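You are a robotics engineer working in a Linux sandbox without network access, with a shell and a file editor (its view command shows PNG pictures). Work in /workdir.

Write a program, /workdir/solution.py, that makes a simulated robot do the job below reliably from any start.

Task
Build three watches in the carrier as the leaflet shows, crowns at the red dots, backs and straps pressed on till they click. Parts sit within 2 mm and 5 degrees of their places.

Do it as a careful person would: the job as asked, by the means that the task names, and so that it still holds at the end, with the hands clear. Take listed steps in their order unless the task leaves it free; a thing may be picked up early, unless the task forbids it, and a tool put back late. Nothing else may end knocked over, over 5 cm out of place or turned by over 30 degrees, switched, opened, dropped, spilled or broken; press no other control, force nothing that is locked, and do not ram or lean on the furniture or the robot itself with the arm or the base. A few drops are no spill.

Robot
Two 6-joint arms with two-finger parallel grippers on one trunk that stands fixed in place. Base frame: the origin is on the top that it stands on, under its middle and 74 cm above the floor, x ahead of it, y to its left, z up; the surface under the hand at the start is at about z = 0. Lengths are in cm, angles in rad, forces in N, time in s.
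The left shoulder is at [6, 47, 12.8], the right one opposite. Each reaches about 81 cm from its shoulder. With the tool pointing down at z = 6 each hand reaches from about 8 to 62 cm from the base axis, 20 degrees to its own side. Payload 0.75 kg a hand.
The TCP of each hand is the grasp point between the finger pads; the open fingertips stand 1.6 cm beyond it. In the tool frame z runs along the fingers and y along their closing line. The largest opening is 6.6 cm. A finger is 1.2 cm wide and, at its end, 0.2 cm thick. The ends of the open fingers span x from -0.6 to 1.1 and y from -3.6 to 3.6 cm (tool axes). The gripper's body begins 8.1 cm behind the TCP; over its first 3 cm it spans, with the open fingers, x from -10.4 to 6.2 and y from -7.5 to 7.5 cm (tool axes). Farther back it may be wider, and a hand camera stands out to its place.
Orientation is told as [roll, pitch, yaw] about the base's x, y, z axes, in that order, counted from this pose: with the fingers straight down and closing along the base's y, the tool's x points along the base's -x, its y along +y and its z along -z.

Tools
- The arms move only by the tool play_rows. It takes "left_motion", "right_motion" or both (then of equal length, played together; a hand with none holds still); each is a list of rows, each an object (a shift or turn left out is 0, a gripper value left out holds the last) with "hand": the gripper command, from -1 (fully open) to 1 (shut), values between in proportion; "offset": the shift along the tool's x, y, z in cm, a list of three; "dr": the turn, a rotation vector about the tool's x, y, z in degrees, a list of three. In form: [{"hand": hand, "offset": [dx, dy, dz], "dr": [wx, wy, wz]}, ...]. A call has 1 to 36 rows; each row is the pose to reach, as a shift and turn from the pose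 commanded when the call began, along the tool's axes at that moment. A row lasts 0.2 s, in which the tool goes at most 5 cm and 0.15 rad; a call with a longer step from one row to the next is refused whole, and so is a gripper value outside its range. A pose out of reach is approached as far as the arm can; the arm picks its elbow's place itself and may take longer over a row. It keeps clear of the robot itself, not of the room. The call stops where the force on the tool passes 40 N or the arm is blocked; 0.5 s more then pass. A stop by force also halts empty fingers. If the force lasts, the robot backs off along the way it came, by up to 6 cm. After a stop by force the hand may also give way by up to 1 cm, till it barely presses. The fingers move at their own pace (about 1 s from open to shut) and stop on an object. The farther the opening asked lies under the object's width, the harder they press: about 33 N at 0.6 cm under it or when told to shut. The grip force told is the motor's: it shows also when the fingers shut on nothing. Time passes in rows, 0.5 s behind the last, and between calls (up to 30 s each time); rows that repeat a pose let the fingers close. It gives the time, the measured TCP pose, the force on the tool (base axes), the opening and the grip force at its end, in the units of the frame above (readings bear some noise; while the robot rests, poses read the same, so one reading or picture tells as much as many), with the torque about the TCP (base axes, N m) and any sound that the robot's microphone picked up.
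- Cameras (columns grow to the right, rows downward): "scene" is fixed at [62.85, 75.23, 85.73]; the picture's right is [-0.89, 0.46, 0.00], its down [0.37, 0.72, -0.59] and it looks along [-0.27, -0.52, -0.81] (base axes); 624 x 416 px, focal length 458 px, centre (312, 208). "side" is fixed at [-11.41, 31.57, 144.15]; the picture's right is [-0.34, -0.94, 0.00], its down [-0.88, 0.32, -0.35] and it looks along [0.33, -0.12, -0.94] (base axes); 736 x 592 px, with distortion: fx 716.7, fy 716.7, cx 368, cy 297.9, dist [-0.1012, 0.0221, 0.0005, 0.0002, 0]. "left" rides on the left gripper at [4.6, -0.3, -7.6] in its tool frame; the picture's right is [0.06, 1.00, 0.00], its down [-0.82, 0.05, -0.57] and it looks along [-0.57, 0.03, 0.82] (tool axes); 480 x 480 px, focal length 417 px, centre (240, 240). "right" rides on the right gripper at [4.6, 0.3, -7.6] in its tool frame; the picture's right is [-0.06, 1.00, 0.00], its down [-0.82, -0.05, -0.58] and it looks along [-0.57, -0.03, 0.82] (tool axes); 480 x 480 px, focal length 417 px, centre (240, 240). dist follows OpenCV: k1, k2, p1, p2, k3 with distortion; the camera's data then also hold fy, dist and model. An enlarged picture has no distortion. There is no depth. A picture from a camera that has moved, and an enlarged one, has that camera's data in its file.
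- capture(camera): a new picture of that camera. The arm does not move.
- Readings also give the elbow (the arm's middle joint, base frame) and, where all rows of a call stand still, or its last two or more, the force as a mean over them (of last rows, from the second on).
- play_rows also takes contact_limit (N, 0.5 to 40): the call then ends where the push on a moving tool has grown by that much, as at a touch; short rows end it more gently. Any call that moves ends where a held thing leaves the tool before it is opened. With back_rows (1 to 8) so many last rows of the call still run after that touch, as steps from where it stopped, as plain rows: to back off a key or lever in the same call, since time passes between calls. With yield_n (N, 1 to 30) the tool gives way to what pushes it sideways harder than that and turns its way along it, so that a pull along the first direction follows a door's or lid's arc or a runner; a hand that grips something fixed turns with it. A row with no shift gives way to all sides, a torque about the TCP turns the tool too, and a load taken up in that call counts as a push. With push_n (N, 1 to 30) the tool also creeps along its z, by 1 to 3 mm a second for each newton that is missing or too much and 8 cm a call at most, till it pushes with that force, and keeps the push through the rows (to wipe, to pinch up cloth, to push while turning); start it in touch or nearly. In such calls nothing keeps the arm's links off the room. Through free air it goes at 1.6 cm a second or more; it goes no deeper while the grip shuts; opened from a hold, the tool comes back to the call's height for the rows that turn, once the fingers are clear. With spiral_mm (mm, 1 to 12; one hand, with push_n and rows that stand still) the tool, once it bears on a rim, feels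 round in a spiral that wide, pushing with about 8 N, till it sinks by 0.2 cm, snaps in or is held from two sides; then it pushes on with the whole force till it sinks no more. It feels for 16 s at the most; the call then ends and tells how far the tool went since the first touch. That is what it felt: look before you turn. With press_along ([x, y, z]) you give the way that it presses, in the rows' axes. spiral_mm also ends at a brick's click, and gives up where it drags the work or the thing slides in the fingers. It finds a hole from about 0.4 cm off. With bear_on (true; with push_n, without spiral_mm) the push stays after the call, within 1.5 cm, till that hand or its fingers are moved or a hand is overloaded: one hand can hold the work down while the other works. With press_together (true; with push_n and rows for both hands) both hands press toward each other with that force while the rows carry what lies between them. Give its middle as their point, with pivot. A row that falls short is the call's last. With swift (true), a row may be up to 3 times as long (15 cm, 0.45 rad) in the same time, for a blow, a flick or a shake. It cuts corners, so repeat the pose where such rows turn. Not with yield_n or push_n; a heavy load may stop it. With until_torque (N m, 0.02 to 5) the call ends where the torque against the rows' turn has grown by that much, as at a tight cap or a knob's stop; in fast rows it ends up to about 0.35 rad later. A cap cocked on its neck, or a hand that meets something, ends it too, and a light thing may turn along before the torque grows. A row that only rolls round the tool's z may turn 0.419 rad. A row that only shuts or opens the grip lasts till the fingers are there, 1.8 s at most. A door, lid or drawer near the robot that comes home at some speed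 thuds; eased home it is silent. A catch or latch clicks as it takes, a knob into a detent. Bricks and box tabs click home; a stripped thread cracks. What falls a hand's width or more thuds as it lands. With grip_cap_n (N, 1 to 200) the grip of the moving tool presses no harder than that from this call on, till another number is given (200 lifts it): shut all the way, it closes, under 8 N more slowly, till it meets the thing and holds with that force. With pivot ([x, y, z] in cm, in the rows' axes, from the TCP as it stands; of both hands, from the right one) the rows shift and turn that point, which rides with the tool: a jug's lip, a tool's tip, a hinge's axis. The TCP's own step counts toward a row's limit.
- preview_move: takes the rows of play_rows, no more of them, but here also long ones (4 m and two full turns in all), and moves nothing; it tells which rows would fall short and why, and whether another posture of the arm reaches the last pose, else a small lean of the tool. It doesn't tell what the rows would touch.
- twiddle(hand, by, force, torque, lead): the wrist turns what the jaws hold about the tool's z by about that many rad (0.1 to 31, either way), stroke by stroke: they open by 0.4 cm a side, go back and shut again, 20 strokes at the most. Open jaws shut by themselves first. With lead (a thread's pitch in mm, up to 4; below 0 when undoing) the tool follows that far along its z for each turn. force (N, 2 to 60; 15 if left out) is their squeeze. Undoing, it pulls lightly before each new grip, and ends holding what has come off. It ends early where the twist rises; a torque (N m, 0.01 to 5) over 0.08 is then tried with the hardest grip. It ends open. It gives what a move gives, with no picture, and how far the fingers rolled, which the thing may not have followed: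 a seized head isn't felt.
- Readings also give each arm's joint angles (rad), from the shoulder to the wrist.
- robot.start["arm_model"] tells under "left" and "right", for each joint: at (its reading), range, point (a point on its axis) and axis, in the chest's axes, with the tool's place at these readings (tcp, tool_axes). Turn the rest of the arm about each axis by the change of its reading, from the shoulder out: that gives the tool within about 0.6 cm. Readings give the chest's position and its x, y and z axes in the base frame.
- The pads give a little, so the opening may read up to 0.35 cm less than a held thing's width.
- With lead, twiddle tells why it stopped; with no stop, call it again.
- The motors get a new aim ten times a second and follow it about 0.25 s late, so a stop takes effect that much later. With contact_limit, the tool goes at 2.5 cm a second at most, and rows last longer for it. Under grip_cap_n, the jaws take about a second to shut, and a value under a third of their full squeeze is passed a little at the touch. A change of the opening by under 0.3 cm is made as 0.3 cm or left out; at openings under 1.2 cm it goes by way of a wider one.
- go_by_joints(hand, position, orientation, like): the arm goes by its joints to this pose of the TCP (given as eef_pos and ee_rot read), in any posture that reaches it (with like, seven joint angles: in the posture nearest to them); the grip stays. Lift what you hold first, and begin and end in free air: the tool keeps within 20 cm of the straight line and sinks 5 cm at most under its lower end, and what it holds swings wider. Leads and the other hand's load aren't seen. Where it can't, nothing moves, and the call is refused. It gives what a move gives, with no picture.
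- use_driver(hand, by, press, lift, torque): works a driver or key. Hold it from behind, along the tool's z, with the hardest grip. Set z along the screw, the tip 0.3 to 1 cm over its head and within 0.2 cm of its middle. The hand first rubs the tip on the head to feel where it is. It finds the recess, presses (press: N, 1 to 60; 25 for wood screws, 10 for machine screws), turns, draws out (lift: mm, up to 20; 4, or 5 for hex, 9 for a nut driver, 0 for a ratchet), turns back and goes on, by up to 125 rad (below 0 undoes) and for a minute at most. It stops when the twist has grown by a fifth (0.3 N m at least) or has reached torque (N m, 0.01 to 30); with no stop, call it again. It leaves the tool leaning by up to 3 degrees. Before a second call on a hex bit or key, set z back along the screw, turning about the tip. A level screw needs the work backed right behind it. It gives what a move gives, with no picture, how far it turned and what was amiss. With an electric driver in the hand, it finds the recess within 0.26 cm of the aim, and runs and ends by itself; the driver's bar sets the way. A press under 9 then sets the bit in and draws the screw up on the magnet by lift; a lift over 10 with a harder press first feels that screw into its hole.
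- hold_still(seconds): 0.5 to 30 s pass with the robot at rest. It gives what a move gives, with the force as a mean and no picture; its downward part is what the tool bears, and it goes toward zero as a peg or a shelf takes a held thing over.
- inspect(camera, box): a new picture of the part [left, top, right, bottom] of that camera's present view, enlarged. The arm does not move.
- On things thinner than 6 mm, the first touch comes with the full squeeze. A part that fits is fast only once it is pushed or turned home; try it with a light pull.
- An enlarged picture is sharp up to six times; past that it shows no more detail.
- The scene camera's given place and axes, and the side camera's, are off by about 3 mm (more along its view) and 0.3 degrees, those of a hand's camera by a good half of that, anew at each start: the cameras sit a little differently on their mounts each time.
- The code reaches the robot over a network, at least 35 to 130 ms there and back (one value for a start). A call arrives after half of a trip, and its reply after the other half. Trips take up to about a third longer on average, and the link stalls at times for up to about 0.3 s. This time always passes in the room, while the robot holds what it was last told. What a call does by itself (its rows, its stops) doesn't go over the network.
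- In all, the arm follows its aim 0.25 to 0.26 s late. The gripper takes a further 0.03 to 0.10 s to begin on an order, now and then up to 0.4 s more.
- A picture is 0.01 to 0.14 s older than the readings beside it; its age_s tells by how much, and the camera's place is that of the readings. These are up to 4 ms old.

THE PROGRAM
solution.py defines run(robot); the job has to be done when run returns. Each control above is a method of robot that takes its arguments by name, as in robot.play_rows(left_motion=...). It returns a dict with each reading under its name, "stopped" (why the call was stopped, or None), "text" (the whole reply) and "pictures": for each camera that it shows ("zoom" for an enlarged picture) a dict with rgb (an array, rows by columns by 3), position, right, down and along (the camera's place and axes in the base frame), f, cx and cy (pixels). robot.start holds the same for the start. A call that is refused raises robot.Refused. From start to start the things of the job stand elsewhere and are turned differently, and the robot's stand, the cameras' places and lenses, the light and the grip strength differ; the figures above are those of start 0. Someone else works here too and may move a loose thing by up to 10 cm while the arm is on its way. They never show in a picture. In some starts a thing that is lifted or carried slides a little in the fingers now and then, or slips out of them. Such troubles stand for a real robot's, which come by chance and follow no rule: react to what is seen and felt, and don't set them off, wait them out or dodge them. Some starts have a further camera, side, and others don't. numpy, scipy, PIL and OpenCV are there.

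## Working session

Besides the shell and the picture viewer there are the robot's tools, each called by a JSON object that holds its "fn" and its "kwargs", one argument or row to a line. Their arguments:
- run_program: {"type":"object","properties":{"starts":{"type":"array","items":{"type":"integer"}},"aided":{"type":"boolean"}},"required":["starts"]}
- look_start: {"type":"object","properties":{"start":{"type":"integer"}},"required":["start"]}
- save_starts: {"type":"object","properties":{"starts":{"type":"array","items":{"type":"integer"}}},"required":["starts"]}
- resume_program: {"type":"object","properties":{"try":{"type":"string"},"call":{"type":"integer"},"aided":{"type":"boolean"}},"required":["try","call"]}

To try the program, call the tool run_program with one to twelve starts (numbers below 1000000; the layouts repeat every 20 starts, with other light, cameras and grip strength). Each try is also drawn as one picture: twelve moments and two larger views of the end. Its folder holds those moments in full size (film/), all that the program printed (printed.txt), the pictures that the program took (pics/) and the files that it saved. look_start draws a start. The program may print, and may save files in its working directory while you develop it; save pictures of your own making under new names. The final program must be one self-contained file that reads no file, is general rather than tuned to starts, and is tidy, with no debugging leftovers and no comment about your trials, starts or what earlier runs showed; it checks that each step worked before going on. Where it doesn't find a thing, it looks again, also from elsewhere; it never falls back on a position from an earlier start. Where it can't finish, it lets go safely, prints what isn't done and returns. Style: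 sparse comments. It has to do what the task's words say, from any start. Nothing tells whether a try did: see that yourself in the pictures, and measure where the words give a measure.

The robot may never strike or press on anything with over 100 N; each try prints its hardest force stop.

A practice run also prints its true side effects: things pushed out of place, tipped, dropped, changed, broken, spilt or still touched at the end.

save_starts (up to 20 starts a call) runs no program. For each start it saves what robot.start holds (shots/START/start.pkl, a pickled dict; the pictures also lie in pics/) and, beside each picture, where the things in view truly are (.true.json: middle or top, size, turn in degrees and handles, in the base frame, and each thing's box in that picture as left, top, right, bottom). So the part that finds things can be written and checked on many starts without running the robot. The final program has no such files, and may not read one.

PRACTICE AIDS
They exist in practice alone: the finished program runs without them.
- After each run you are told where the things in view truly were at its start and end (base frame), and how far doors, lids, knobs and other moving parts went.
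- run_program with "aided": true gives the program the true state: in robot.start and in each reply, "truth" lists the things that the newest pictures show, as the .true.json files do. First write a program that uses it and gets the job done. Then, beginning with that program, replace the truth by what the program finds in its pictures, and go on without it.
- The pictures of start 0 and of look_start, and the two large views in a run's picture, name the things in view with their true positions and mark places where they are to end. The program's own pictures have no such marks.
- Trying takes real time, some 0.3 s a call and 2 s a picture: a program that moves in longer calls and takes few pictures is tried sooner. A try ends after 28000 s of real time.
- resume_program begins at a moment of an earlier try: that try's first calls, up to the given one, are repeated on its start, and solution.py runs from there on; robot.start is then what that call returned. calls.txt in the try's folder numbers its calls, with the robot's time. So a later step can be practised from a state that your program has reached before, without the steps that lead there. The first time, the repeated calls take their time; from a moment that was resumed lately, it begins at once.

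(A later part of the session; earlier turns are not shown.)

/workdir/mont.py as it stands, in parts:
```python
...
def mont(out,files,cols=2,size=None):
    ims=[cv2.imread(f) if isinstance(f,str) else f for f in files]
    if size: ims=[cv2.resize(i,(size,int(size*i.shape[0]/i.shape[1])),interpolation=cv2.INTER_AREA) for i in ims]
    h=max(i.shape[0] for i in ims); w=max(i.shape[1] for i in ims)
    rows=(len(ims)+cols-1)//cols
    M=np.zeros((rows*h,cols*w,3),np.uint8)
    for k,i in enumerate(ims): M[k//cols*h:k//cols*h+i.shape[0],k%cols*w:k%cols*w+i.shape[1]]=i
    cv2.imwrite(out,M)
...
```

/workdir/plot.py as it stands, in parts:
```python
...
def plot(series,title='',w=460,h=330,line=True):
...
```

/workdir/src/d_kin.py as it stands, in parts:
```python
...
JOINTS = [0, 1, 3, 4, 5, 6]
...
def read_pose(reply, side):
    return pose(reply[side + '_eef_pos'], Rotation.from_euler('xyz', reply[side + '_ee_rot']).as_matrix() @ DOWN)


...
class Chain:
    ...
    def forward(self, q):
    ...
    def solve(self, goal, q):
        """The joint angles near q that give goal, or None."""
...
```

{"fn": "run_program", "kwargs": {
  "starts": [2,25,47],
  "aided": true
}}

```text
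start 2: the program ran to its end; ended at 281 s after 176 calls; force stops 0; side effects: none; picture: runs/009_start2/film.png
truly, at the start (base frame, cm): black watch case middle [31.7, 29.5, 0.5], turned -97.0 degrees; framed main board middle [51.2, 40.1, 1.5], turned -96.0 degrees; silver watch cell middle [43.6, 41.0, 1.5], turned -96.0 degrees; white watch case middle [25.0, 37.8, 0.5], turned 127.0 degrees; framed main board middle [50.3, 32.7, 1.5], turned -96.0 degrees; silver watch cell middle [42.8, 33.5, 1.5], turned -96.0 degrees; pink watch case middle [16.7, 9.5, 0.5], turned -144.0 degrees; framed main board middle [49.5, 25.2, 1.5], turned -96.0 degrees; silver watch cell middle [41.9, 26.1, 1.5], turned -96.0 degrees; black back cover middle [22.1, -42.5, 1.6], turned -86.0 degrees; black buckle strap middle [34.3, -41.2, 1.4], turned -86.0 degrees; black holed strap middle [35.9, -45.7, 1.3], turned -86.0 degrees; white back cover middle [21.2, -27.6, 1.6], turned -86.0 degrees; white buckle strap middle [33.1, -22.8, 1.4], turned -86.0 degrees; white holed strap middle [34.8, -27.3, 1.3], turned -86.0 degrees; pink back cover middle [21.6, -35.0, 1.6], turned -86.0 degrees
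truly, at the end (base frame, cm): black watch case middle [31.7, 29.5, 0.5], turned -97.0 degrees; framed main board middle [51.2, 40.1, 1.5], turned -96.0 degrees; silver watch cell middle [43.6, 41.0, 1.5], turned -96.0 degrees; white watch case middle [25.0, 37.8, 0.5], turned 127.0 degrees; framed main board middle [50.3, 32.7, 1.5], turned -96.0 degrees; silver watch cell middle [42.8, 33.5, 1.5], turned -96.0 degrees; pink watch case middle [16.7, 9.5, 0.5], turned -144.0 degrees; framed main board middle [49.5, 25.2, 1.5], turned -96.0 degrees; silver watch cell middle [41.9, 26.1, 1.5], turned -96.0 degrees; black back cover middle [22.1, -42.5, 1.6], turned -86.0 degrees; black buckle strap middle [34.3, -41.2, 1.4], turned -86.0 degrees; black holed strap middle [35.9, -45.7, 1.3], turned -86.0 degrees; white back cover middle [21.2, -27.6, 1.6], turned -86.0 degrees; white buckle strap middle [33.1, -22.8, 1.4], turned -86.0 degrees; white holed strap middle [34.8, -27.3, 1.3], turned -86.0 degrees; pink back cover middle [21.6, -35.0, 1.6], turned -86.0 degrees
real 129.55483031272888

start 25: the program ran to its end; ended at 292 s after 176 calls; force stops 0; side effects: none; picture: runs/009_start25/film.png
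truly, at the start (base frame, cm): black watch case middle [30.9, 50.4, 0.5], turned 108.0 degrees; framed main board middle [41.9, 35.4, 1.5], turned -82.0 degrees; silver watch cell middle [34.4, 34.3, 1.5], turned -82.0 degrees; white watch case middle [26.1, 21.3, 0.5], turned 179.0 degrees; framed main board middle [42.9, 27.9, 1.5], turned -82.0 degrees; silver watch cell middle [35.4, 26.9, 1.5], turned -82.0 degrees; pink watch case middle [21.3, 33.3, 0.5], turned -114.0 degrees; framed main board middle [44.0, 20.5, 1.5], turned -82.0 degrees; silver watch cell middle [36.4, 19.5, 1.5], turned -82.0 degrees; black back cover middle [23.1, -43.4, 1.6], turned -78.0 degrees; black buckle strap middle [35.0, -40.3, 1.4], turned -78.0 degrees; black holed strap middle [37.2, -44.5, 1.3], turned -78.0 degrees; white back cover middle [20.0, -28.7, 1.6], turned -78.0 degrees; white buckle strap middle [31.2, -22.3, 1.4], turned -78.0 degrees; white holed strap middle [33.4, -26.5, 1.3], turned -78.0 degrees; pink back cover middle [21.6, -36.1, 1.6], turned -78.0 degrees
truly, at the end (base frame, cm): black watch case middle [30.9, 50.4, 0.5], turned 108.0 degrees; framed main board middle [41.9, 35.4, 1.5], turned -82.0 degrees; silver watch cell middle [34.4, 34.3, 1.5], turned -82.0 degrees; white watch case middle [26.1, 21.3, 0.5], turned 179.0 degrees; framed main board middle [42.9, 27.9, 1.5], turned -82.0 degrees; silver watch cell middle [35.4, 26.9, 1.5], turned -82.0 degrees; pink watch case middle [21.3, 33.3, 0.5], turned -114.0 degrees; framed main board middle [44.0, 20.5, 1.5], turned -82.0 degrees; silver watch cell middle [36.4, 19.5, 1.5], turned -82.0 degrees; black back cover middle [23.1, -43.4, 1.6], turned -78.0 degrees; black buckle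 strap middle [35.0, -40.3, 1.4], turned -78.0 degrees; black holed strap middle [37.2, -44.5, 1.3], turned -78.0 degrees; white back cover middle [20.0, -28.7, 1.6], turned -78.0 degrees; white buckle strap middle [31.2, -22.3, 1.4], turned -78.0 degrees; white holed strap middle [33.4, -26.5, 1.3], turned -78.0 degrees; pink back cover middle [21.6, -36.1, 1.6], turned -78.0 degrees
real 137.07857370376587

start 47: the program ran to its end; ended at 281 s after 176 calls; force stops 0; side effects: none; picture: runs/009_start47/film.png
truly, at the start (base frame, cm): black watch case middle [9.7, 30.1, 0.5], turned -82.0 degrees; framed main board middle [39.5, 51.6, 1.5], turned -90.0 degrees; silver watch cell middle [31.9, 51.6, 1.5], turned -90.0 degrees; white watch case middle [19.8, 38.5, 0.5], turned -42.0 degrees; framed main board middle [39.5, 44.1, 1.5], turned -90.0 degrees; silver watch cell middle [31.9, 44.1, 1.5], turned -90.0 degrees; pink watch case middle [56.1, 32.2, 0.5], turned -54.0 degrees; framed main board middle [39.5, 36.6, 1.5], turned -90.0 degrees; silver watch cell middle [31.9, 36.6, 1.5], turned -90.0 degrees; black back cover middle [21.3, -27.1, 1.6], turned -95.0 degrees; black buckle strap middle [33.5, -27.6, 1.4], turned -95.0 degrees; black holed strap middle [34.5, -32.3, 1.3], turned -95.0 degrees; white back cover middle [22.6, -12.2, 1.6], turned -95.0 degrees; white buckle strap middle [35.2, -9.3, 1.4], turned -95.0 degrees; white holed strap middle [36.1, -14.0, 1.3], turned -95.0 degrees; pink back cover middle [22.0, -19.7, 1.6], turned -95.0 degrees
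truly, at the end (base frame, cm): black watch case middle [9.7, 30.1, 0.5], turned -82.0 degrees; framed main board middle [39.5, 51.6, 1.5], turned -90.0 degrees; silver watch cell middle [31.9, 51.6, 1.5], turned -90.0 degrees; white watch case middle [19.8, 38.5, 0.5], turned -42.0 degrees; framed main board middle [39.5, 44.1, 1.5], turned -90.0 degrees; silver watch cell middle [31.9, 44.1, 1.5], turned -90.0 degrees; pink watch case middle [57.3, 34.7, 0.5], turned -77.0 degrees; framed main board middle [39.5, 36.6, 1.5], turned -90.0 degrees; silver watch cell middle [31.9, 36.6, 1.5], turned -90.0 degrees; black back cover middle [21.3, -27.1, 1.6], turned -95.0 degrees; black buckle strap middle [33.5, -27.6, 1.4], turned -95.0 degrees; black holed strap middle [34.5, -32.3, 1.3], turned -95.0 degrees; white back cover middle [22.6, -12.2, 1.6], turned -95.0 degrees; white buckle strap middle [35.2, -9.3, 1.4], turned -95.0 degrees; white holed strap middle [36.1, -14.0, 1.3], turned -95.0 degrees; pink back cover middle [22.0, -19.7, 1.6], turned -95.0 degrees
real 152.89377784729004
```

```bash
cd /workdir; ls; ls runs; wc -l src/*.py; cat src/a_geom.py src/d_kin.py; cat body.py
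```

```text
body.py
carriers.pkl
dbg.py
dev.py
geo.py
kin.py
lib0.py
mont.py
pics
plot.py
runs
shapefit.py
shapes_p.py
shots
solution.py
src
start0
t1.py
t2.py
t3.py
truth.py
v
002_start1
003_start0
004_start0
005_start0
006_start0
007_start0
008_start2
009_start2
009_start25
009_start47
  119 src/a_geom.py
  204 src/b_view.py
   87 src/c_parts.py
   50 src/d_kin.py
  460 total
import numpy as np
import cv2
from scipy.spatial.transform import Rotation

inv = np.linalg.inv
norm = np.linalg.norm
DOWN = np.diag([-1.0, 1.0, -1.0])


# ---------------------------------------------------------------- poses (4 x 4, cm)

def pose(p=(0, 0, 0), R=None):
    T = np.eye(4)
    T[:3, 3] = p
    if R is not None:
        T[:3, :3] = R
    return T


def turn(w):
    return Rotation.from_rotvec(w).as_matrix()


def turn_of(R):
    return Rotation.from_matrix(R[:3, :3]).as_rotvec()


def flat(x=0.0, y=0.0, z=0.0, yaw=0.0):
    return pose((x, y, z), turn([0, 0, yaw]))


def step_pose(v):
    return pose(v[:3], turn(v[3:]))


def step_of(T):
    return np.r_[T[:3, 3], turn_of(T)]


def yaw_of(T):
    return np.arctan2(T[1, 0] - T[0, 1], T[0, 0] + T[1, 1])


def wrap(a):
    return (a + np.pi) % (2 * np.pi) - np.pi


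def apply(T, X):
    return np.asarray(X, float) @ T[:3, :3].T + T[:3, 3]


def unit(v):
    return v / np.maximum(norm(v, axis=-1, keepdims=True), 1e-9)


# ---------------------------------------------------------------- shapes

def rect(x0, x1, y0, y1):
    return np.array([[x0, y0], [x1, y0], [x1, y1], [x0, y1]], float)


def rounded(a, b, r, n=4, at=(0, 0)):
    ang = np.linspace(0, np.pi / 2, n + 1)
    return np.array([[sx * (a - r) + r * np.cos(t + k * np.pi / 2), sy * (b - r) + r * np.sin(t + k * np.pi / 2)]
                     for k, (sx, sy) in enumerate([(1, 1), (-1, 1), (-1, -1), (1, -1)]) for t in ang]) + at


def disc(x, y, r, n=12):
    ang = np.arange(n) * 2 * np.pi / n
    return np.c_[x + r * np.cos(ang), y + r * np.sin(ang)]


def raised(outline, z):
    return np.c_[outline, np.full(len(outline), z)]


class Shape:
    """A union of convex solids, each with a material."""

    def __init__(self):
        self.solids, self.edges = [], []

    def loft(self, rings, material, sharp=True):
        rings = np.array(rings, float)
        middle = rings.mean((0, 1))
        nxt = np.roll(rings, -1, 1)
        sides = unit(np.cross(nxt[1:] - rings[:-1], rings[1:] - nxt[:-1]))
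        mids = (rings[1:] + rings[:-1] + nxt[1:] + nxt[:-1]) / 4
        sides *= np.sign(((mids - middle) * sides).sum(-1, keepdims=True))
        caps = unit(np.cross(rings[[0, -1]] - middle, nxt[[0, -1]] - middle).sum(1))
        caps *= np.sign(((rings[[0, -1]].mean(1) - middle) * caps).sum(-1, keepdims=True))
        normals = np.vstack([sides.reshape(-1, 3), caps])
        on = np.vstack([mids.reshape(-1, 3), rings[[0, -1]].mean(1)])
        self.solids.append((normals, (normals * on).sum(1), rings.reshape(-1, 3), material))
        if sharp:
            n = rings.shape[1]
            faces = np.concatenate([np.tile(caps[0], (1, n, 1)), sides, np.tile(caps[1], (1, n, 1))])
            self.edges.append(np.stack([rings, nxt, faces[:-1], faces[1:]], 2).reshape(-1, 4, 3))
            self.edges.append(np.stack([rings[:-1], rings[1:], np.roll(sides, 1, 1), sides], 2).reshape(-1, 4, 3))
        return self

    def prism(self, outline, z0, z1, material, sharp=True):
        return self.loft([raised(outline, z0), raised(outline, z1)], material, sharp)

    def label(self, outline, z, material):
        self.prism(outline, z - 0.01, z + 0.003, material)
        self.edges[-2:] = [self.edges[-2][len(outline):]]
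        return self

    def ring(self, section, material):
        """A closed wall; section holds, for each corner of its cross-section, the outline that it follows."""
        section = np.array(section).transpose(1, 0, 2)
        for a, b in zip(section, np.roll(section, -1, 0)):
            self.loft([a, b], material)
            self.edges[-2:] = [self.edges[-1]]
        return self

    def lines(self):
        return np.concatenate(self.edges)


# ---------------------------------------------------------------- arms

JOINTS = [0, 1, 3, 4, 5, 6]
TIP = pose((0.25, 0, 1.6))


def read_pose(reply, side):
    return pose(reply[side + '_eef_pos'], Rotation.from_euler('xyz', reply[side + '_ee_rot']).as_matrix() @ DOWN)


def apart(A, B):
    """The shift and turn (base axes) that lead from pose A to pose B."""
    return np.r_[B[:3, 3] - A[:3, 3], turn_of(B[:3, :3] @ A[:3, :3].T)]


class Chain:
    def __init__(self, start, side):
        model = start['arm_model'][side]
        chest = pose(start['chest position'], np.array(start['chest axes']).T)
        self.at = np.array(model['at'])[JOINTS]
        self.limits = np.array(model['range'])[JOINTS]
        self.points = apply(chest, np.array(model['point'])[JOINTS])
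        self.axes = unit(np.array(model['axis'])[JOINTS]) @ chest[:3, :3].T
        u, _, vt = np.linalg.svd(np.array(model['tool_axes']).T)
        self.tool = chest @ pose(model['tcp'], u @ vt)
        self.shoulder = self.points[1]

    def forward(self, q):
        T, points, axes = np.eye(4), [], []
        for point, axis, R in zip(self.points, self.axes, turn(self.axes * (q - self.at)[:, None])):
            points.append(apply(T, point))
            axes.append(T[:3, :3] @ axis)
            T = T @ pose(point - R @ point, R)
        T = T @ self.tool
        return T, np.c_[np.cross(axes, T[:3, 3] - np.array(points)), axes].T

    def solve(self, goal, q):
        """The joint angles near q that give goal, or None."""
        q = np.array(q, float)
        scale = np.array([1, 1, 1, 20, 20, 20.0])
        for _ in range(40):
            T, J = self.forward(q)
            miss, J = apart(T, goal) * scale, J * scale[:, None]
            if norm(miss) < 1e-4:
                return q
            dq = np.linalg.solve(J.T @ J + 0.05 * np.eye(6), J.T @ miss)
            q += dq * min(1, 0.4 / np.abs(dq).max())
        return None
import pickle,time
def run(robot):
    rng=np.random.default_rng(1); S=('left','right'); ch={h:Chain(robot.start,h) for h in S}; cmd={}; qc={}; out=[]; t0=time.time()
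    for h,s in zip(S,(1,-1)):
        r=robot.go_by_joints(hand=h,position=[28,28*s,20],orientation=[0,0,0]); cmd[h]=pose([28,28*s,20],DOWN)
        qc[h]=ch[h].solve(cmd[h],np.array(r[h+'_joint angles'])[JOINTS])
    def play(path):
        kw={}
        for h in S:
            rows=[]
            for q in path[h]:
                T=ch[h].forward(q)[0]; d=step_of(inv(cmd[h])@T); rows.append({'offset':d[:3].tolist(),'dr':np.degrees(d[3:]).tolist()})
            kw[h+'_motion']=rows; cmd[h]=T
        r=robot.play_rows(**kw); out.append(dict(q0=dict(qc),path=path,read=r))
        for h in S: qc[h]=path[h][-1]
        if r['stopped']: print(r['stopped'])
        return r
    W=np.array([4,20,13,5,7,5])*1e-3
    for rr,z,ang in [(20,9,0.6),(33,9,0.5),(45,9,0.6),(52,9,0.6),(57,9,0.65),(42,22,0.5)]:
        goal={h:ch[h].solve(pose([6+rr*np.cos(ang),s*(47-rr*np.sin(ang)),z],DOWN),qc[h]) for h,s in zip(S,(1,-1))}
        play({h:[qc[h]+(goal[h]-qc[h])*min(k,12)/12 for k in range(1,15)] for h in S})
        for k in range(28):
            n=int(rng.choice([1,1,2,4,8])); path={}
            for h in S:
                a=rng.choice([0.6,1.2,2.0]); tgt=goal[h]+W*a*rng.uniform(-1,1,6); path[h]=[(tgt+qc[h])/2]+[tgt]*n if k%2 else [(tgt+qc[h])/2,tgt]+[goal[h]+0.5*(tgt-goal[h])]*n
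            play(path)
    pickle.dump(dict(start=robot.start,out=out),open('log.pkl','wb')); print('real',time.time()-t0)
```

```bash
cd /workdir; cat src/b_view.py src/c_parts.py; cat dev.py dbg.py mont.py plot.py truth.py
```

```text
# ---------------------------------------------------------------- fitting shapes to pictures

PAINT = {'mat': (60, 110, 150), 'plate': (92, 95, 104), 'tray': (135, 135, 142), 'gold': (212, 172, 98),
         'dot': (205, 35, 40), 'black': (38, 38, 41), 'white': (220, 218, 214), 'pink': (228, 138, 162),
         'screen': (150, 150, 156), 'flex': (225, 145, 30), 'pcb': (150, 28, 42), 'steel': (185, 183, 186),
         'tape': (205, 168, 15), 'lens': (25, 26, 30), 'green': (60, 180, 90), 'diode': (140, 148, 170),
         'finger': (40, 40, 44), 'other': (0, 0, 0)}
MATERIALS = list(PAINT)
COLOURS = np.array(list(PAINT.values()), float)
FINGER, OTHER = MATERIALS.index('finger'), MATERIALS.index('other')


class Picture:
    def __init__(self, data):
        self.rgb = np.asarray(data['rgb'])[..., :3].astype(np.float32)
        self.f = float(data['f'])
        self.centre = np.array([data['cx'], data['cy']], float) - 0.5
        self.size = np.array(self.rgb.shape[1::-1])
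        u, _, vt = np.linalg.svd(np.array([data['right'], data['down'], data['along']], float).T)
        self.told = pose(data['position'], u @ vt)
        self.cache = {}

    def project(self, Y):
        return Y[..., :2] / np.maximum(Y[..., 2:], 0.5) * self.f + self.centre

    def rays(self, uv):
        uv = np.asarray(uv, float)
        return np.concatenate([(uv - self.centre) / self.f, np.ones(uv.shape[:-1] + (1,))], -1)

    def inside(self, uv, margin=0):
        return ((uv >= margin) & (uv <= self.size - 1 - margin)).all(-1)

    def smooth(self, sigma):
        if sigma not in self.cache:
            self.cache[sigma] = cv2.GaussianBlur(self.rgb, (0, 0), sigma)
        return self.cache[sigma]

    def sample(self, uv, sigma=0.8):
        grid = uv.reshape(len(uv), -1, 2).astype(np.float32)
        got = cv2.remap(self.smooth(sigma), grid, None, cv2.INTER_LINEAR, borderMode=cv2.BORDER_REPLICATE)
        return got.reshape(uv.shape[:-1] + (3,))


def cast(pic, scene, uv, ground):
    """What the pixels uv see of scene, a list of (shape, pose in the camera): depth, material, normal, index."""
    rays = pic.rays(uv)
    depth = np.full(len(uv), 1e4)
    material = np.full(len(uv), MATERIALS.index(ground))
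    normal = np.tile(scene[0][1][:3, 2], (len(uv), 1))
    owner = np.full(len(uv), -1)
    for index, (shape, M) in enumerate(scene):
        eye = -M[:3, :3].T @ M[:3, 3]
        dirs = rays @ M[:3, :3]
        for normals, offsets, corners, name in shape.solids:
            Y = apply(M, corners)
            if Y[:, 2].min() > 0.5:
                box = pic.project(Y)
                near = np.flatnonzero(((uv >= box.min(0)) & (uv <= box.max(0))).all(1))
            else:
                near = np.arange(len(uv))
            if not len(near):
                continue
            slope = dirs[near] @ normals.T
            t = (offsets - normals @ eye) / np.where(np.abs(slope) < 1e-9, 1e-9, slope)
            enter = np.where(slope < 0, t, -1e9)
            first = enter.max(1)
            hit = (first < np.where(slope < 0, 1e9, t).min(1)) & (first > 0) & (first < depth[near])
            at = near[hit]
            depth[at], material[at], owner[at] = first[hit], MATERIALS.index(name), index
            normal[at] = normals[enter[hit].argmax(1)] @ M[:3, :3].T
    return depth, material, normal, owner


class Marks:
    """Points on the edges of scene[0] that the picture should show, with the change of colour across them."""

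    def __init__(self, pic, scene, ground, gap=6.0, creases=False, fingers=False):
        shape, M = scene[0]
        E = shape.lines()
        eye = -M[:3, :3].T @ M[:3, 3]
        facing = (((eye - E[:, 0])[:, None] * E[:, 2:]).sum(-1) > 0).any(1)
        A, B = apply(M, E[:, 0]), apply(M, E[:, 1])
        length = norm(pic.project(A) - pic.project(B), axis=1)
        count = np.where(facing & (length > 2.5) & (np.maximum(A[:, 2], B[:, 2]) > 2),
                         np.clip(np.round(length / gap), 1, 150), 0).astype(int)
        edge = np.repeat(np.arange(len(E)), count)
        t = (np.arange(len(edge)) - np.repeat(np.cumsum(count) - count, count) + 0.5) / count[edge]
        Y = A[edge] + t[:, None] * (B - A)[edge]
        keep = pic.inside(pic.project(Y), 4) & (Y[:, 2] > 2)
        edge, t, Y = edge[keep], t[keep], Y[keep]
        uv = pic.project(Y)
        along = unit(pic.project(Y + 0.01 * unit(B - A)[edge]) - uv)
        across = along[:, ::-1] * [1, -1]
        probes = [uv + k * across for k in (-0.3, 0.3, -2.0, 2.0, -7.0, 7.0)]
        depth, material, normal, owner = (a.reshape((6, len(uv)) + a.shape[1:])
                                          for a in cast(pic, scene, np.concatenate(probes), ground))
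        slack = 0.02 + 3 * Y[:, 2] / pic.f
        keep = (depth[:2].min(0) > Y[:, 2] - slack) & (owner[:2] == 0).any(0) & (material[:4] != OTHER).all(0)
        if not fingers:
            keep &= (material != FINGER).all(0)
        crease = material[0] == material[1]
        bent = ((normal[0] * normal[1]).sum(1) < 0.8) | (np.abs(depth[0] - depth[1]) > 0.15)
        up = M[:3, 2] if not fingers else np.zeros(3)
        shade = 0.8 + 0.2 * (normal[2:4] @ up)
        change = COLOURS[material[3]] * shade[1][:, None] - COLOURS[material[2]] * shade[0][:, None]
        crease |= norm(change, axis=1) < 22
        keep &= (~crease | (bent & creases)) & (material[0] == material[2]) & (material[1] == material[3])
        self.edge, self.t, self.crease = edge[keep], t[keep], crease[keep]
        self.X = (E[edge, 0] + t[:, None] * (E[edge, 1] - E[edge, 0]))[keep]
        self.across, self.along = across[keep], along[keep]
        self.change = np.where(self.crease[:, None], 3 ** -0.5, unit(change[keep]))
        self.sides = material[2:4, keep]

    def strength(self, slope):
        """How well the colour slopes (mark, ..., rgb) match."""
        extra = (slice(None),) + (None,) * (slope.ndim - 2)
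        s = (slope * self.change[extra]).sum(-1)
        return np.where(self.crease[extra], 0.6 * np.abs(s), s)

    def seek(self, pic, M, reach):
        """The best edge within reach px of each mark: its place and its strength."""
        uv = pic.project(apply(M, self.X))
        sigma = 0.8 if reach < 6 else 1.4
        k = np.arange(-np.ceil(reach) - 2, np.ceil(reach) + 2.1, 1.0)
        line = uv[:, None] + k[None, :, None] * self.across[:, None]
        profile = sum(pic.sample(line + s * self.along[:, None], sigma) for s in (-2, 0, 2)) / 3
        s = self.strength((profile[:, 2:] - profile[:, :-2]) / 2)
        left, mid, right, k = s[:, :-2], s[:, 1:-1], s[:, 2:], k[2:-2]
        peak = (mid >= left) & (mid > right) & (mid > 0)
        best = np.where(peak, mid * np.exp(-0.5 * (k / (0.8 * reach)) ** 2), 0).argmax(1)
        i = np.arange(len(uv)), best
        shift = k[best] + 0.5 * (left[i] - right[i]) / np.minimum(left[i] - 2 * mid[i] + right[i], -1e-6) * peak[i]
        found = uv + shift[:, None] * self.across
        return found, np.where(peak[i] & pic.inside(found, 2), mid[i] * sigma / 0.8, 0)

    def slide(self, pic, M, reach):
        """The shift in the picture, up to reach px, at which the marks match best, and that match."""
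        pick = np.arange(0, len(self.X), len(self.X) // 250 + 1)
        uv = pic.project(apply(M, self.X))
        best, score = np.zeros(2), 0.0
        while True:
            pitch = max(1.5, reach / 14)
            sigma = round(max(1.0, 0.6 * pitch), 1)
            k = np.arange(-np.ceil(reach / pitch), np.ceil(reach / pitch) + 0.1) * pitch
            shifts = best + np.stack(np.meshgrid(k, k), -1).reshape(-1, 2)
            at, n = uv[pick, None] + shifts, sigma * self.across[pick, None]
            s = ((pic.sample(at + n, sigma) - pic.sample(at - n, sigma)) * self.change[pick, None]).sum(-1)
            s = np.tanh(np.where(self.crease[pick, None], 0.3 * np.abs(s), s) / 45) * pic.inside(at)
            total = s.mean(0)
            best, score = shifts[total.argmax()], total.max()
            if pitch <= 2.5:
                return best, score
            reach = 2.5 * pitch


def jacobian(pic, M, X, across):
    """How far each mark moves across its edge for a step of the shape in its own axes."""
    Y = apply(M, X)
    g = np.c_[across, -(across * Y[:, :2]).sum(1) / Y[:, 2]] * (pic.f / Y[:, 2:]) @ M[:3, :3]
    return np.c_[g, np.cross(X, g)]


class Fit:
    def __init__(self, M, share=0.0, count=0, spread=None, error=9.0):
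        self.M, self.share, self.count, self.error = M, share, count, error
        self.spread = np.eye(6) if spread is None else spread


def fit(pic, shape, M0, doubt, others=(), ground='mat', slide=0, reach=8, creases=False, fingers=False):
    """Fit the pose of shape in the camera, from the guess M0 with the given doubts (own axes, cm and rad)."""
    M = M0.copy()
    prior = np.diag(1 / np.asarray(doubt, float) ** 2) if np.ndim(doubt) == 1 else inv(doubt)

    def look(crease):
        return Marks(pic, [(shape, M)] + list(others), ground, creases=crease, fingers=fingers)

    marks = look(False)
    if len(marks.X) < 8:
        return Fit(M0)
    if slide:
        shift, _ = marks.slide(pic, M, slide)
        M[:2, 3] += shift * apply(M, marks.X)[:, 2].mean() / pic.f
    reaches = [r for r in (16, 11, 8, 5.5, 4, 3, 2.5, 2.5) if r <= reach]
    for k, r in enumerate(reaches):
        if (k == 0 and slide) or r in (8, 4) or (creases and r == 3):
            marks = look(creases and r <= 3)
            if len(marks.X) < 8:
                return Fit(M0)
        found, strength = marks.seek(pic, M, r)
        trust = np.clip((strength - 1.0) / 6, 0, 1)
        for _ in range(3):
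            miss = ((found - pic.project(apply(M, marks.X))) * marks.across).sum(1)
            J = jacobian(pic, M, marks.X, marks.across)
            w = trust / (1 + (miss / (0.3 * r)) ** 2) ** 2 / (0.6 * r) ** 2
            H = J.T @ (J * w[:, None]) + prior
            M = M @ step_pose(np.linalg.solve(H, J.T @ (w * miss) - prior @ step_of(inv(M0) @ M)))
    good = (np.abs(miss) < 1.5) & (strength > 2)
    sure = ~marks.crease
    result = Fit(M, good[sure].mean() if sure.any() else 0.0, int(good.sum()), inv(H),
                 float(np.sqrt((miss[good] ** 2).mean())) if good.any() else 9.0)
    result.marks, result.good, result.found = marks, good, found
    return result


# ---------------------------------------------------------------- the things (own axes: x to the crown, z up)

TINTS = ('black', 'white', 'pink')
LANES = (-8.0, 0.0, 8.0)
CORNERS = ((1, 1), (1, -1), (-1, 1), (-1, -1))
PLATE = -0.356


def carrier_shape(tints):
    s = Shape().prism(rect(-12.53, 12.53, -12.6, 15.04), PLATE - 1.02, PLATE, 'plate')
    for x, tint in zip(LANES, tints):
        s.prism(rect(x - 2.295, x + 2.295, -3.55, 3.55), PLATE, 0, 'gold')
        s.label(rect(x - 1.405, x + 1.405, -1.205, 1.205), 0, tint)
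        s.label(rect(x - 1.41, x + 1.41, 12.98, 14.6), PLATE, tint)
        s.label(disc(x + 2.895, 0, 0.322), PLATE, 'dot')
        for y in (5.53, 11.73, -4.93, -8.03):
            s.prism(rect(x - 0.795, x + 0.795, y - 0.3, y + 0.3), PLATE, 0.627, 'gold')
        for k in CORNERS:
            s.prism(rect(2.05, 2.305, 1.1, 1.9) * k + [x, 0], 0, 0.36, 'gold')
            s.prism(rect(1.2, 1.9, 3.25, 3.505) * k + [x, 0], 0, 0.36, 'gold')
    return s


def case_shape(tint):
    def wall(inset, z):
        return raised(rounded(1.95 - inset, 2.3 - inset, 0.8 - inset), z)
    s = Shape().ring([wall(0, 0.21), wall(0, 0.99), wall(0.04, 1.05), wall(0.21, 1.05), wall(0.315, 0.9),
                      wall(0.315, 0.21)], tint)
    s.prism(rounded(1.85, 2.2, 0.7), 0.22, 0.295, tint, False)
    s.label(rect(-1.293, 1.293, -1.645, 1.645), 0.295, 'screen').label(rect(-0.3, 0.897, -1.248, -0.35), 0.3, 'flex')
    for k in CORNERS:
        s.prism(rect(1.135, 1.488, 2.15, 3.15) * k, 0.14, 0.95, tint)
    for k in CORNERS[:2]:
        s.prism(rect(-1.15, 1.15, 2.2, 3.1) * k, 0.16, 0.325, tint)
    s.loft([np.c_[np.full(12, x), disc(0, 0.635, 0.3)] for x in (1.93, 2.17)], 'other', False)
    return s.prism(np.array([[-1.7, 1.206], [-0.856, 2.05], [-1.55, 1.9]]), 0.29, 0.745, 'gold')


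def board_shape(_=None):
    def wall(inset, z):
        return raised(rounded(1.285 - inset, 1.482 - inset, max(0.225 - inset, 0.02), 2, (0, -0.349)), z)
    a, b, c, k = 1.588, 1.93, 0.298, 0.797
    outline = [[a, c - b], [a, b - c], [a - c, b], [k - a, b], [-a, b - k], [-a, c - b], [c - a, -b], [a - c, -b]]
    s = Shape().prism(np.array(outline), 0, 0.1, 'pcb')
    s.ring([wall(0, 0.1), wall(0, 0.375), wall(0.088, 0.375), wall(0.19, 0.27), wall(0.19, 0.1)], 'black')
    s.prism(rect(-1.2, 1.2, -1.75, 1.05), 0.1, 0.12, 'black', False)
    return s.prism(rect(-0.586, 0.997, 1.236, 1.785), 0.1, 0.3, 'steel')


def cell_shape(_=None):
    s = Shape().prism(rect(-1.027, 1.027, -1.25, 1.25), 0, 0.4, 'steel')
    return s.label(rect(-0.973, 0.973, 0.797, 1.2), 0.4, 'tape')


def back_shape(tint):
    s = Shape().prism(rounded(1.9, 2.25, 0.745), 0.256, 0.385, tint)
    s.loft([raised(disc(0, 0, 1.245, 24), 0.385), raised(disc(0, 0, 1.146, 24), 0.6)], 'lens')
    for k in (-0.4, 0.4):
        s.label(rect(-0.114, 0.114, -0.114, 0.114) + [k, 0], 0.6, 'green')
        s.label(rect(-0.114, 0.114, -0.114, 0.114) + [0, k], 0.6, 'diode')
    return s


def holed_shape(tint):
    s = Shape().prism(rect(-1.09, 1.09, 0, 0.7), 0, 0.595, tint)
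    s.prism(np.vstack([rounded(1.1, 11.9, 0.895)[:10], [[-1.1, 0.65], [1.1, 0.65]]]), 0.34, 0.6, tint)
    for k in range(8):
        s.label(rect(-0.189, 0.189, -0.088, 0.088) + [0, 5.606 + 0.701 * k], 0.6, 'tray' if tint == 'black' else 'black')
    return s


def buckle_shape(tint):
    s = Shape().prism(rect(-1.09, 1.09, -0.7, 0), 0, 0.595, tint)
    s.prism(rect(-1.1, 1.1, -7.72, -0.65), 0.34, 0.6, tint).prism(rect(-1.27, 1.27, -7.05, -6.37), 0.2, 0.8, tint)
    return s.prism(rect(-1.35, 1.35, -9.1, -7.5), 0.35, 0.6, 'other', False)


def finger_shape(opening, length=5.636):
    """Both fingers, from the point midway between their ends, in the tool's axes."""
    s = Shape()
    tip = rect(-0.505, 0.505, 0.002, 0.153)
    root = tip + (rect(-2.39, 1.685, 0.506, 2.484) - tip) * length / 5.636
    for k in CORNERS[:2]:
        s.loft([raised((tip + [0, opening / 2]) * k, 0), raised((root + [0, opening / 2]) * k, -length)], 'finger')
    return s
import pickle,glob,sys,time
for f in sorted(glob.glob('/workdir/src/*.py')): exec(compile(open(f).read(),f,'exec'))
from dbg import overlay
from mont import mont
rad=np.radians; deg=np.degrees
np.set_printoptions(suppress=True,linewidth=200)
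def start(i): return pickle.load(open(f'/workdir/shots/{i}/start.pkl','rb'))
import numpy as np,cv2
def overlay(pic,fits,scale=1,gain=1):
    im=(255*(pic.rgb[...,::-1]/255)**(1/gain)).astype(np.uint8)
    im=cv2.resize(im,None,fx=scale,fy=scale,interpolation=cv2.INTER_CUBIC)
    for f in fits:
        if not hasattr(f,'marks'): continue
        Y=f.marks.X@f.M[:3,:3].T+f.M[:3,3]
        for uv,g in zip((pic.project(Y)+.5)*scale-.5,f.good):
            cv2.circle(im,tuple(int(v) for v in np.round(uv*8)),8,(0,255,0) if g else (0,0,255),-1,cv2.LINE_AA,3)
    return im
import sys,cv2,numpy as np
def mont(out,files,cols=2,size=None):
    ims=[cv2.imread(f) if isinstance(f,str) else f for f in files]
    if size: ims=[cv2.resize(i,(size,int(size*i.shape[0]/i.shape[1])),interpolation=cv2.INTER_AREA) for i in ims]
    h=max(i.shape[0] for i in ims); w=max(i.shape[1] for i in ims)
    rows=(len(ims)+cols-1)//cols
    M=np.zeros((rows*h,cols*w,3),np.uint8)
    for k,i in enumerate(ims): M[k//cols*h:k//cols*h+i.shape[0],k%cols*w:k%cols*w+i.shape[1]]=i
    cv2.imwrite(out,M)
if __name__=='__main__':
    mont(sys.argv[1],sys.argv[4:],int(sys.argv[2]),int(sys.argv[3]) or None)
import numpy as np,cv2
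COL=[(255,0,0),(0,0,255),(0,160,0),(200,0,200),(0,160,200),(0,0,0)]
def plot(series,title='',w=460,h=330,line=True):
    im=np.full((h,w,3),255,np.uint8); X=np.concatenate([s[0] for s in series]); Y=np.concatenate([s[1] for s in series])
    x0,x1,y0,y1=X.min(),X.max()+1e-9,Y.min(),Y.max()+1e-9
    f=lambda x,y:(int(45+(x-x0)/(x1-x0)*(w-55)),int(h-20-(y-y0)/(y1-y0)*(h-40)))
    for v in np.linspace(y0,y1,5): cv2.line(im,f(x0,v),f(x1,v),(220,220,220)); cv2.putText(im,f'{v:.3g}',(0,f(x0,v)[1]+4),0,.4,(0,0,0))
    for v in np.linspace(x0,x1,5): cv2.line(im,f(v,y0),f(v,y1),(220,220,220)); cv2.putText(im,f'{v:.3g}',(f(v,y0)[0]-15,h-4),0,.4,(0,0,0))
    for k,(x,y) in enumerate(series):
        P=[f(a,b) for a,b in zip(x,y)]
        for i,p in enumerate(P):
            cv2.circle(im,p,2,COL[k%6],-1)
            if i and line: cv2.line(im,P[i-1],p,COL[k%6],1,cv2.LINE_AA)
    cv2.putText(im,title,(60,14),0,.5,(0,0,0)); return im
import json,glob
def truth(i):
    d={}
    for f in glob.glob(f'shots/{i}/pics/*.true.json'):
        for t in json.load(open(f))['things']:
            d[(t['name'],tuple(t.get('centre',t.get('top'))))]=t
    return sorted(d.values(),key=lambda t:t['name'])
if __name__=='__main__':
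    import pickle
    for i in range(20):
        s=pickle.load(open(f'shots/{i}/start.pkl','rb'))
        print(i,s['left_eef_pos'],s['right_eef_pos'],s['chest position'],s['pictures']['scene']['position'],s['pictures']['side']['position'])
        o=[]
        for t in truth(i):
            n=''.join(w[0] for w in t['name'].split())
            if n in('bwc','wwc','pwc','fmb','swc','pbc','pbs','phs') or 'carr' in t['name']:
                o.append(f"{n}{t['centre'][0]:.0f},{t['centre'][1]:.0f}/{t['yaw']:.0f}")
        print('   ',' '.join(o))
    print({t['name']:(t['size'],t['foot_top_z']) for i in range(20) for t in truth(i)})
```

```bash
cd /workdir; cat > an1.py <<'E'
from dev import *
from plot import plot
def load(run):
    L=pickle.load(open(f'runs/{run}/log.pkl','rb')); D={}
    for h in ('left','right'):
        ch=Chain(L['start'],h); rows=[]
        for o in L['out']:
            r=o['read']; q=ch.solve(read_pose(r,h),np.array(r[h+'_joint angles'])[JOINTS])
            T,J=ch.forward(q); J=J.copy(); J[:3]/=100
            tau=J.T@np.r_[r[h+'_contact_force'],r[h+'_ft_torque']]
            rows.append(dict(q=q,qc=o['path'][h][-1],path=np.array(o['path'][h]),q0=o['q0'][h],tau=tau,t=r['clock'],qj=np.array(r[h+'_joint angles'])[JOINTS]))
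        D[h]=rows
    return L,D
if __name__=='__main__':
    L,D=load('009_start2')
    ims=[]
    for j in range(6):
        ser=[]
        for p in range(6):
            R=D['left'][29*p:29*p+29]
            ser.append((np.array([(r['qc'][j]-r['q'][j])*1e3 for r in R]),np.array([r['tau'][j] for r in R])))
        ims.append(plot(ser,f'tau vs e j{j}',line=False))
    mont('v/a.png',ims,3)
    for r in D['left'][87:116]: print(np.round(r['t'],2),len(r['path']),np.round((r['qc']-D['left'][87]['qc'])*1e3,1),np.round((r['q']-D['left'][87]['qc'])*1e3,1))
E
python an1.py
```

```text
144.9 14 [0. 0. 0. 0. 0. 0.] [-1.2  9.5  9.  -1.2 -0.8  0.9]
146.1 3 [  0.8 -11.6   7.6  -0.3   5.4   1.7] [-0.4  8.6 12.1 -1.3  5.6  1.7]
147.1 2 [  4.2 -14.2 -11.3  -1.1   0.3  -1.5] [-0.1  9.8 -5.1 -0.7  6.6 -2. ]
148.8 6 [ 1.1  1.7 -0.1 -0.2 -1.5 -1.3] [ 0.3  8.9  1.3 -0.2 -1.6 -3.7]
150.4 5 [ 3.6 19.1 15.3 -2.  -0.5  5.9] [ 0.6 27.7 11.8 -2.1 -1.8 -0.4]
152.9 10 [ 0.7 -2.1  3.8  0.2  4.   2.1] [ 0.8 27.2  8.4 -2.9  4.1  5.9]
153.9 2 [  1.3 -10.    2.2   0.4   2.    2.7] [ 0.9 26.8  8.8 -3.5  3.4  6.1]
156.5 10 [  2.3 -12.  -12.6   1.4  -2.5  -2.7] [ 2.4 23.1 -1.3 -0.1 -2.3 -2.7]
157.4 2 [-0.   6.7  1.8 -9.6 12.5 -7. ] [ 1.3 21.5 10.9 -7.6  2.9 -2.7]
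159.3 6 [ 0.8  8.5 -6.7  0.1 -4.  -2.1] [ 1.1 22.5  7.9 -2.6 -9.3 -3.6]
160.3 2 [  1.9  17.7 -12.3  -0.4  -6.9   0.7] [ 0.8 21.9  6.1 -2.1 -9.7 -3.9]
161.6 4 [-0.6 -1.4 -3.7 -1.1 -0.9 -0.5] [ 1.1 22.9  2.7 -2.6 -4.5 -3.6]
162.8 3 [ -5.4 -31.9  -7.7  -2.9   7.    4.6] [-2.8 13.9  2.3 -3.7 -0.3  3.8]
165.3 10 [-1.1  5.3  2.  -0.4  1.6  0.8] [-3.8 16.9  3.6 -3.   3.4  3.6]
166.5 3 [ -4.6 -34.5  12.2   9.2   5.2   8.1] [-3.9 11.5 14.1  6.7  1.4  4.8]
169.1 10 [-0.   1.9  0.7  0.7 -0.7 -1.5] [-3.8 12.4  7.1  2.8  0.5 -0.3]
170.2 2 [ 1.8 17.5 11.2  4.5 -5.1  5.8] [-0.5 24.  10.7  1.6 -4.3  4. ]
172.0 6 [ 1.3  0.8 -8.8  2.3 -6.9  1.6] [ 0.7 24.8 -3.5  2.8 -8.6  5.2]
172.9 2 [-1.8 -6.3 -6.9  2.8 -2.2 -0.7] [ 0.7 24.7 -3.7  2.8 -8.4  5.2]
174.7 6 [ 0.4  7.8 -6.5 -0.8 -0.8  0.1] [ 0.5 23.4 -1.2 -0.3 -1.4 -1.6]
175.8 2 [ -6.7  -3.2   2.9   1.3 -13.2   5.5] [ -3.4  24.1   5.6  -1.8 -16.4   1.9]
177.6 6 [-0.6 18.1  9.8 -1.4 -2.  -0.1] [-2.7 36.9 13.7 -1.6 -3.5  1.1]
180.0 9 [ -2.6  37.6 -20.5   4.2  -8.3   9. ] [ -2.1  47.1 -12.1   1.6  -4.5   4.4]
181.1 3 [-1.7 -6.6  5.5 -2.6  1.9 -2.7] [-2.8 31.2 15.6 -0.1 -4.4 -1.2]
182.3 3 [ -2.4 -11.4 -15.2   4.8  -7.8  -2.2] [-2.3 31.3 -5.8  1.1 -4.5 -0.6]
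184.9 10 [-1.   0.3  0.7  1.   1.9 -0.3] [-2.4 29.8  5.6  2.6 -3.3 -1.1]
187.2 9 [  4.8 -11.7   1.6   3.5  -5.2   3.9] [ 0.9 29.8  3.9  2.7 -1.6  2.2]
188.6 4 [ -2.  -14.6   6.4   1.8  -0.7   1.5] [-0.8 25.3  5.8  2.7  1.1  0.5]
191.1 9 [ 0.5  9.1  0.3  0.7  1.8 -2.5] [-0.7 25.7  4.2  0.   4.  -3. ]
```

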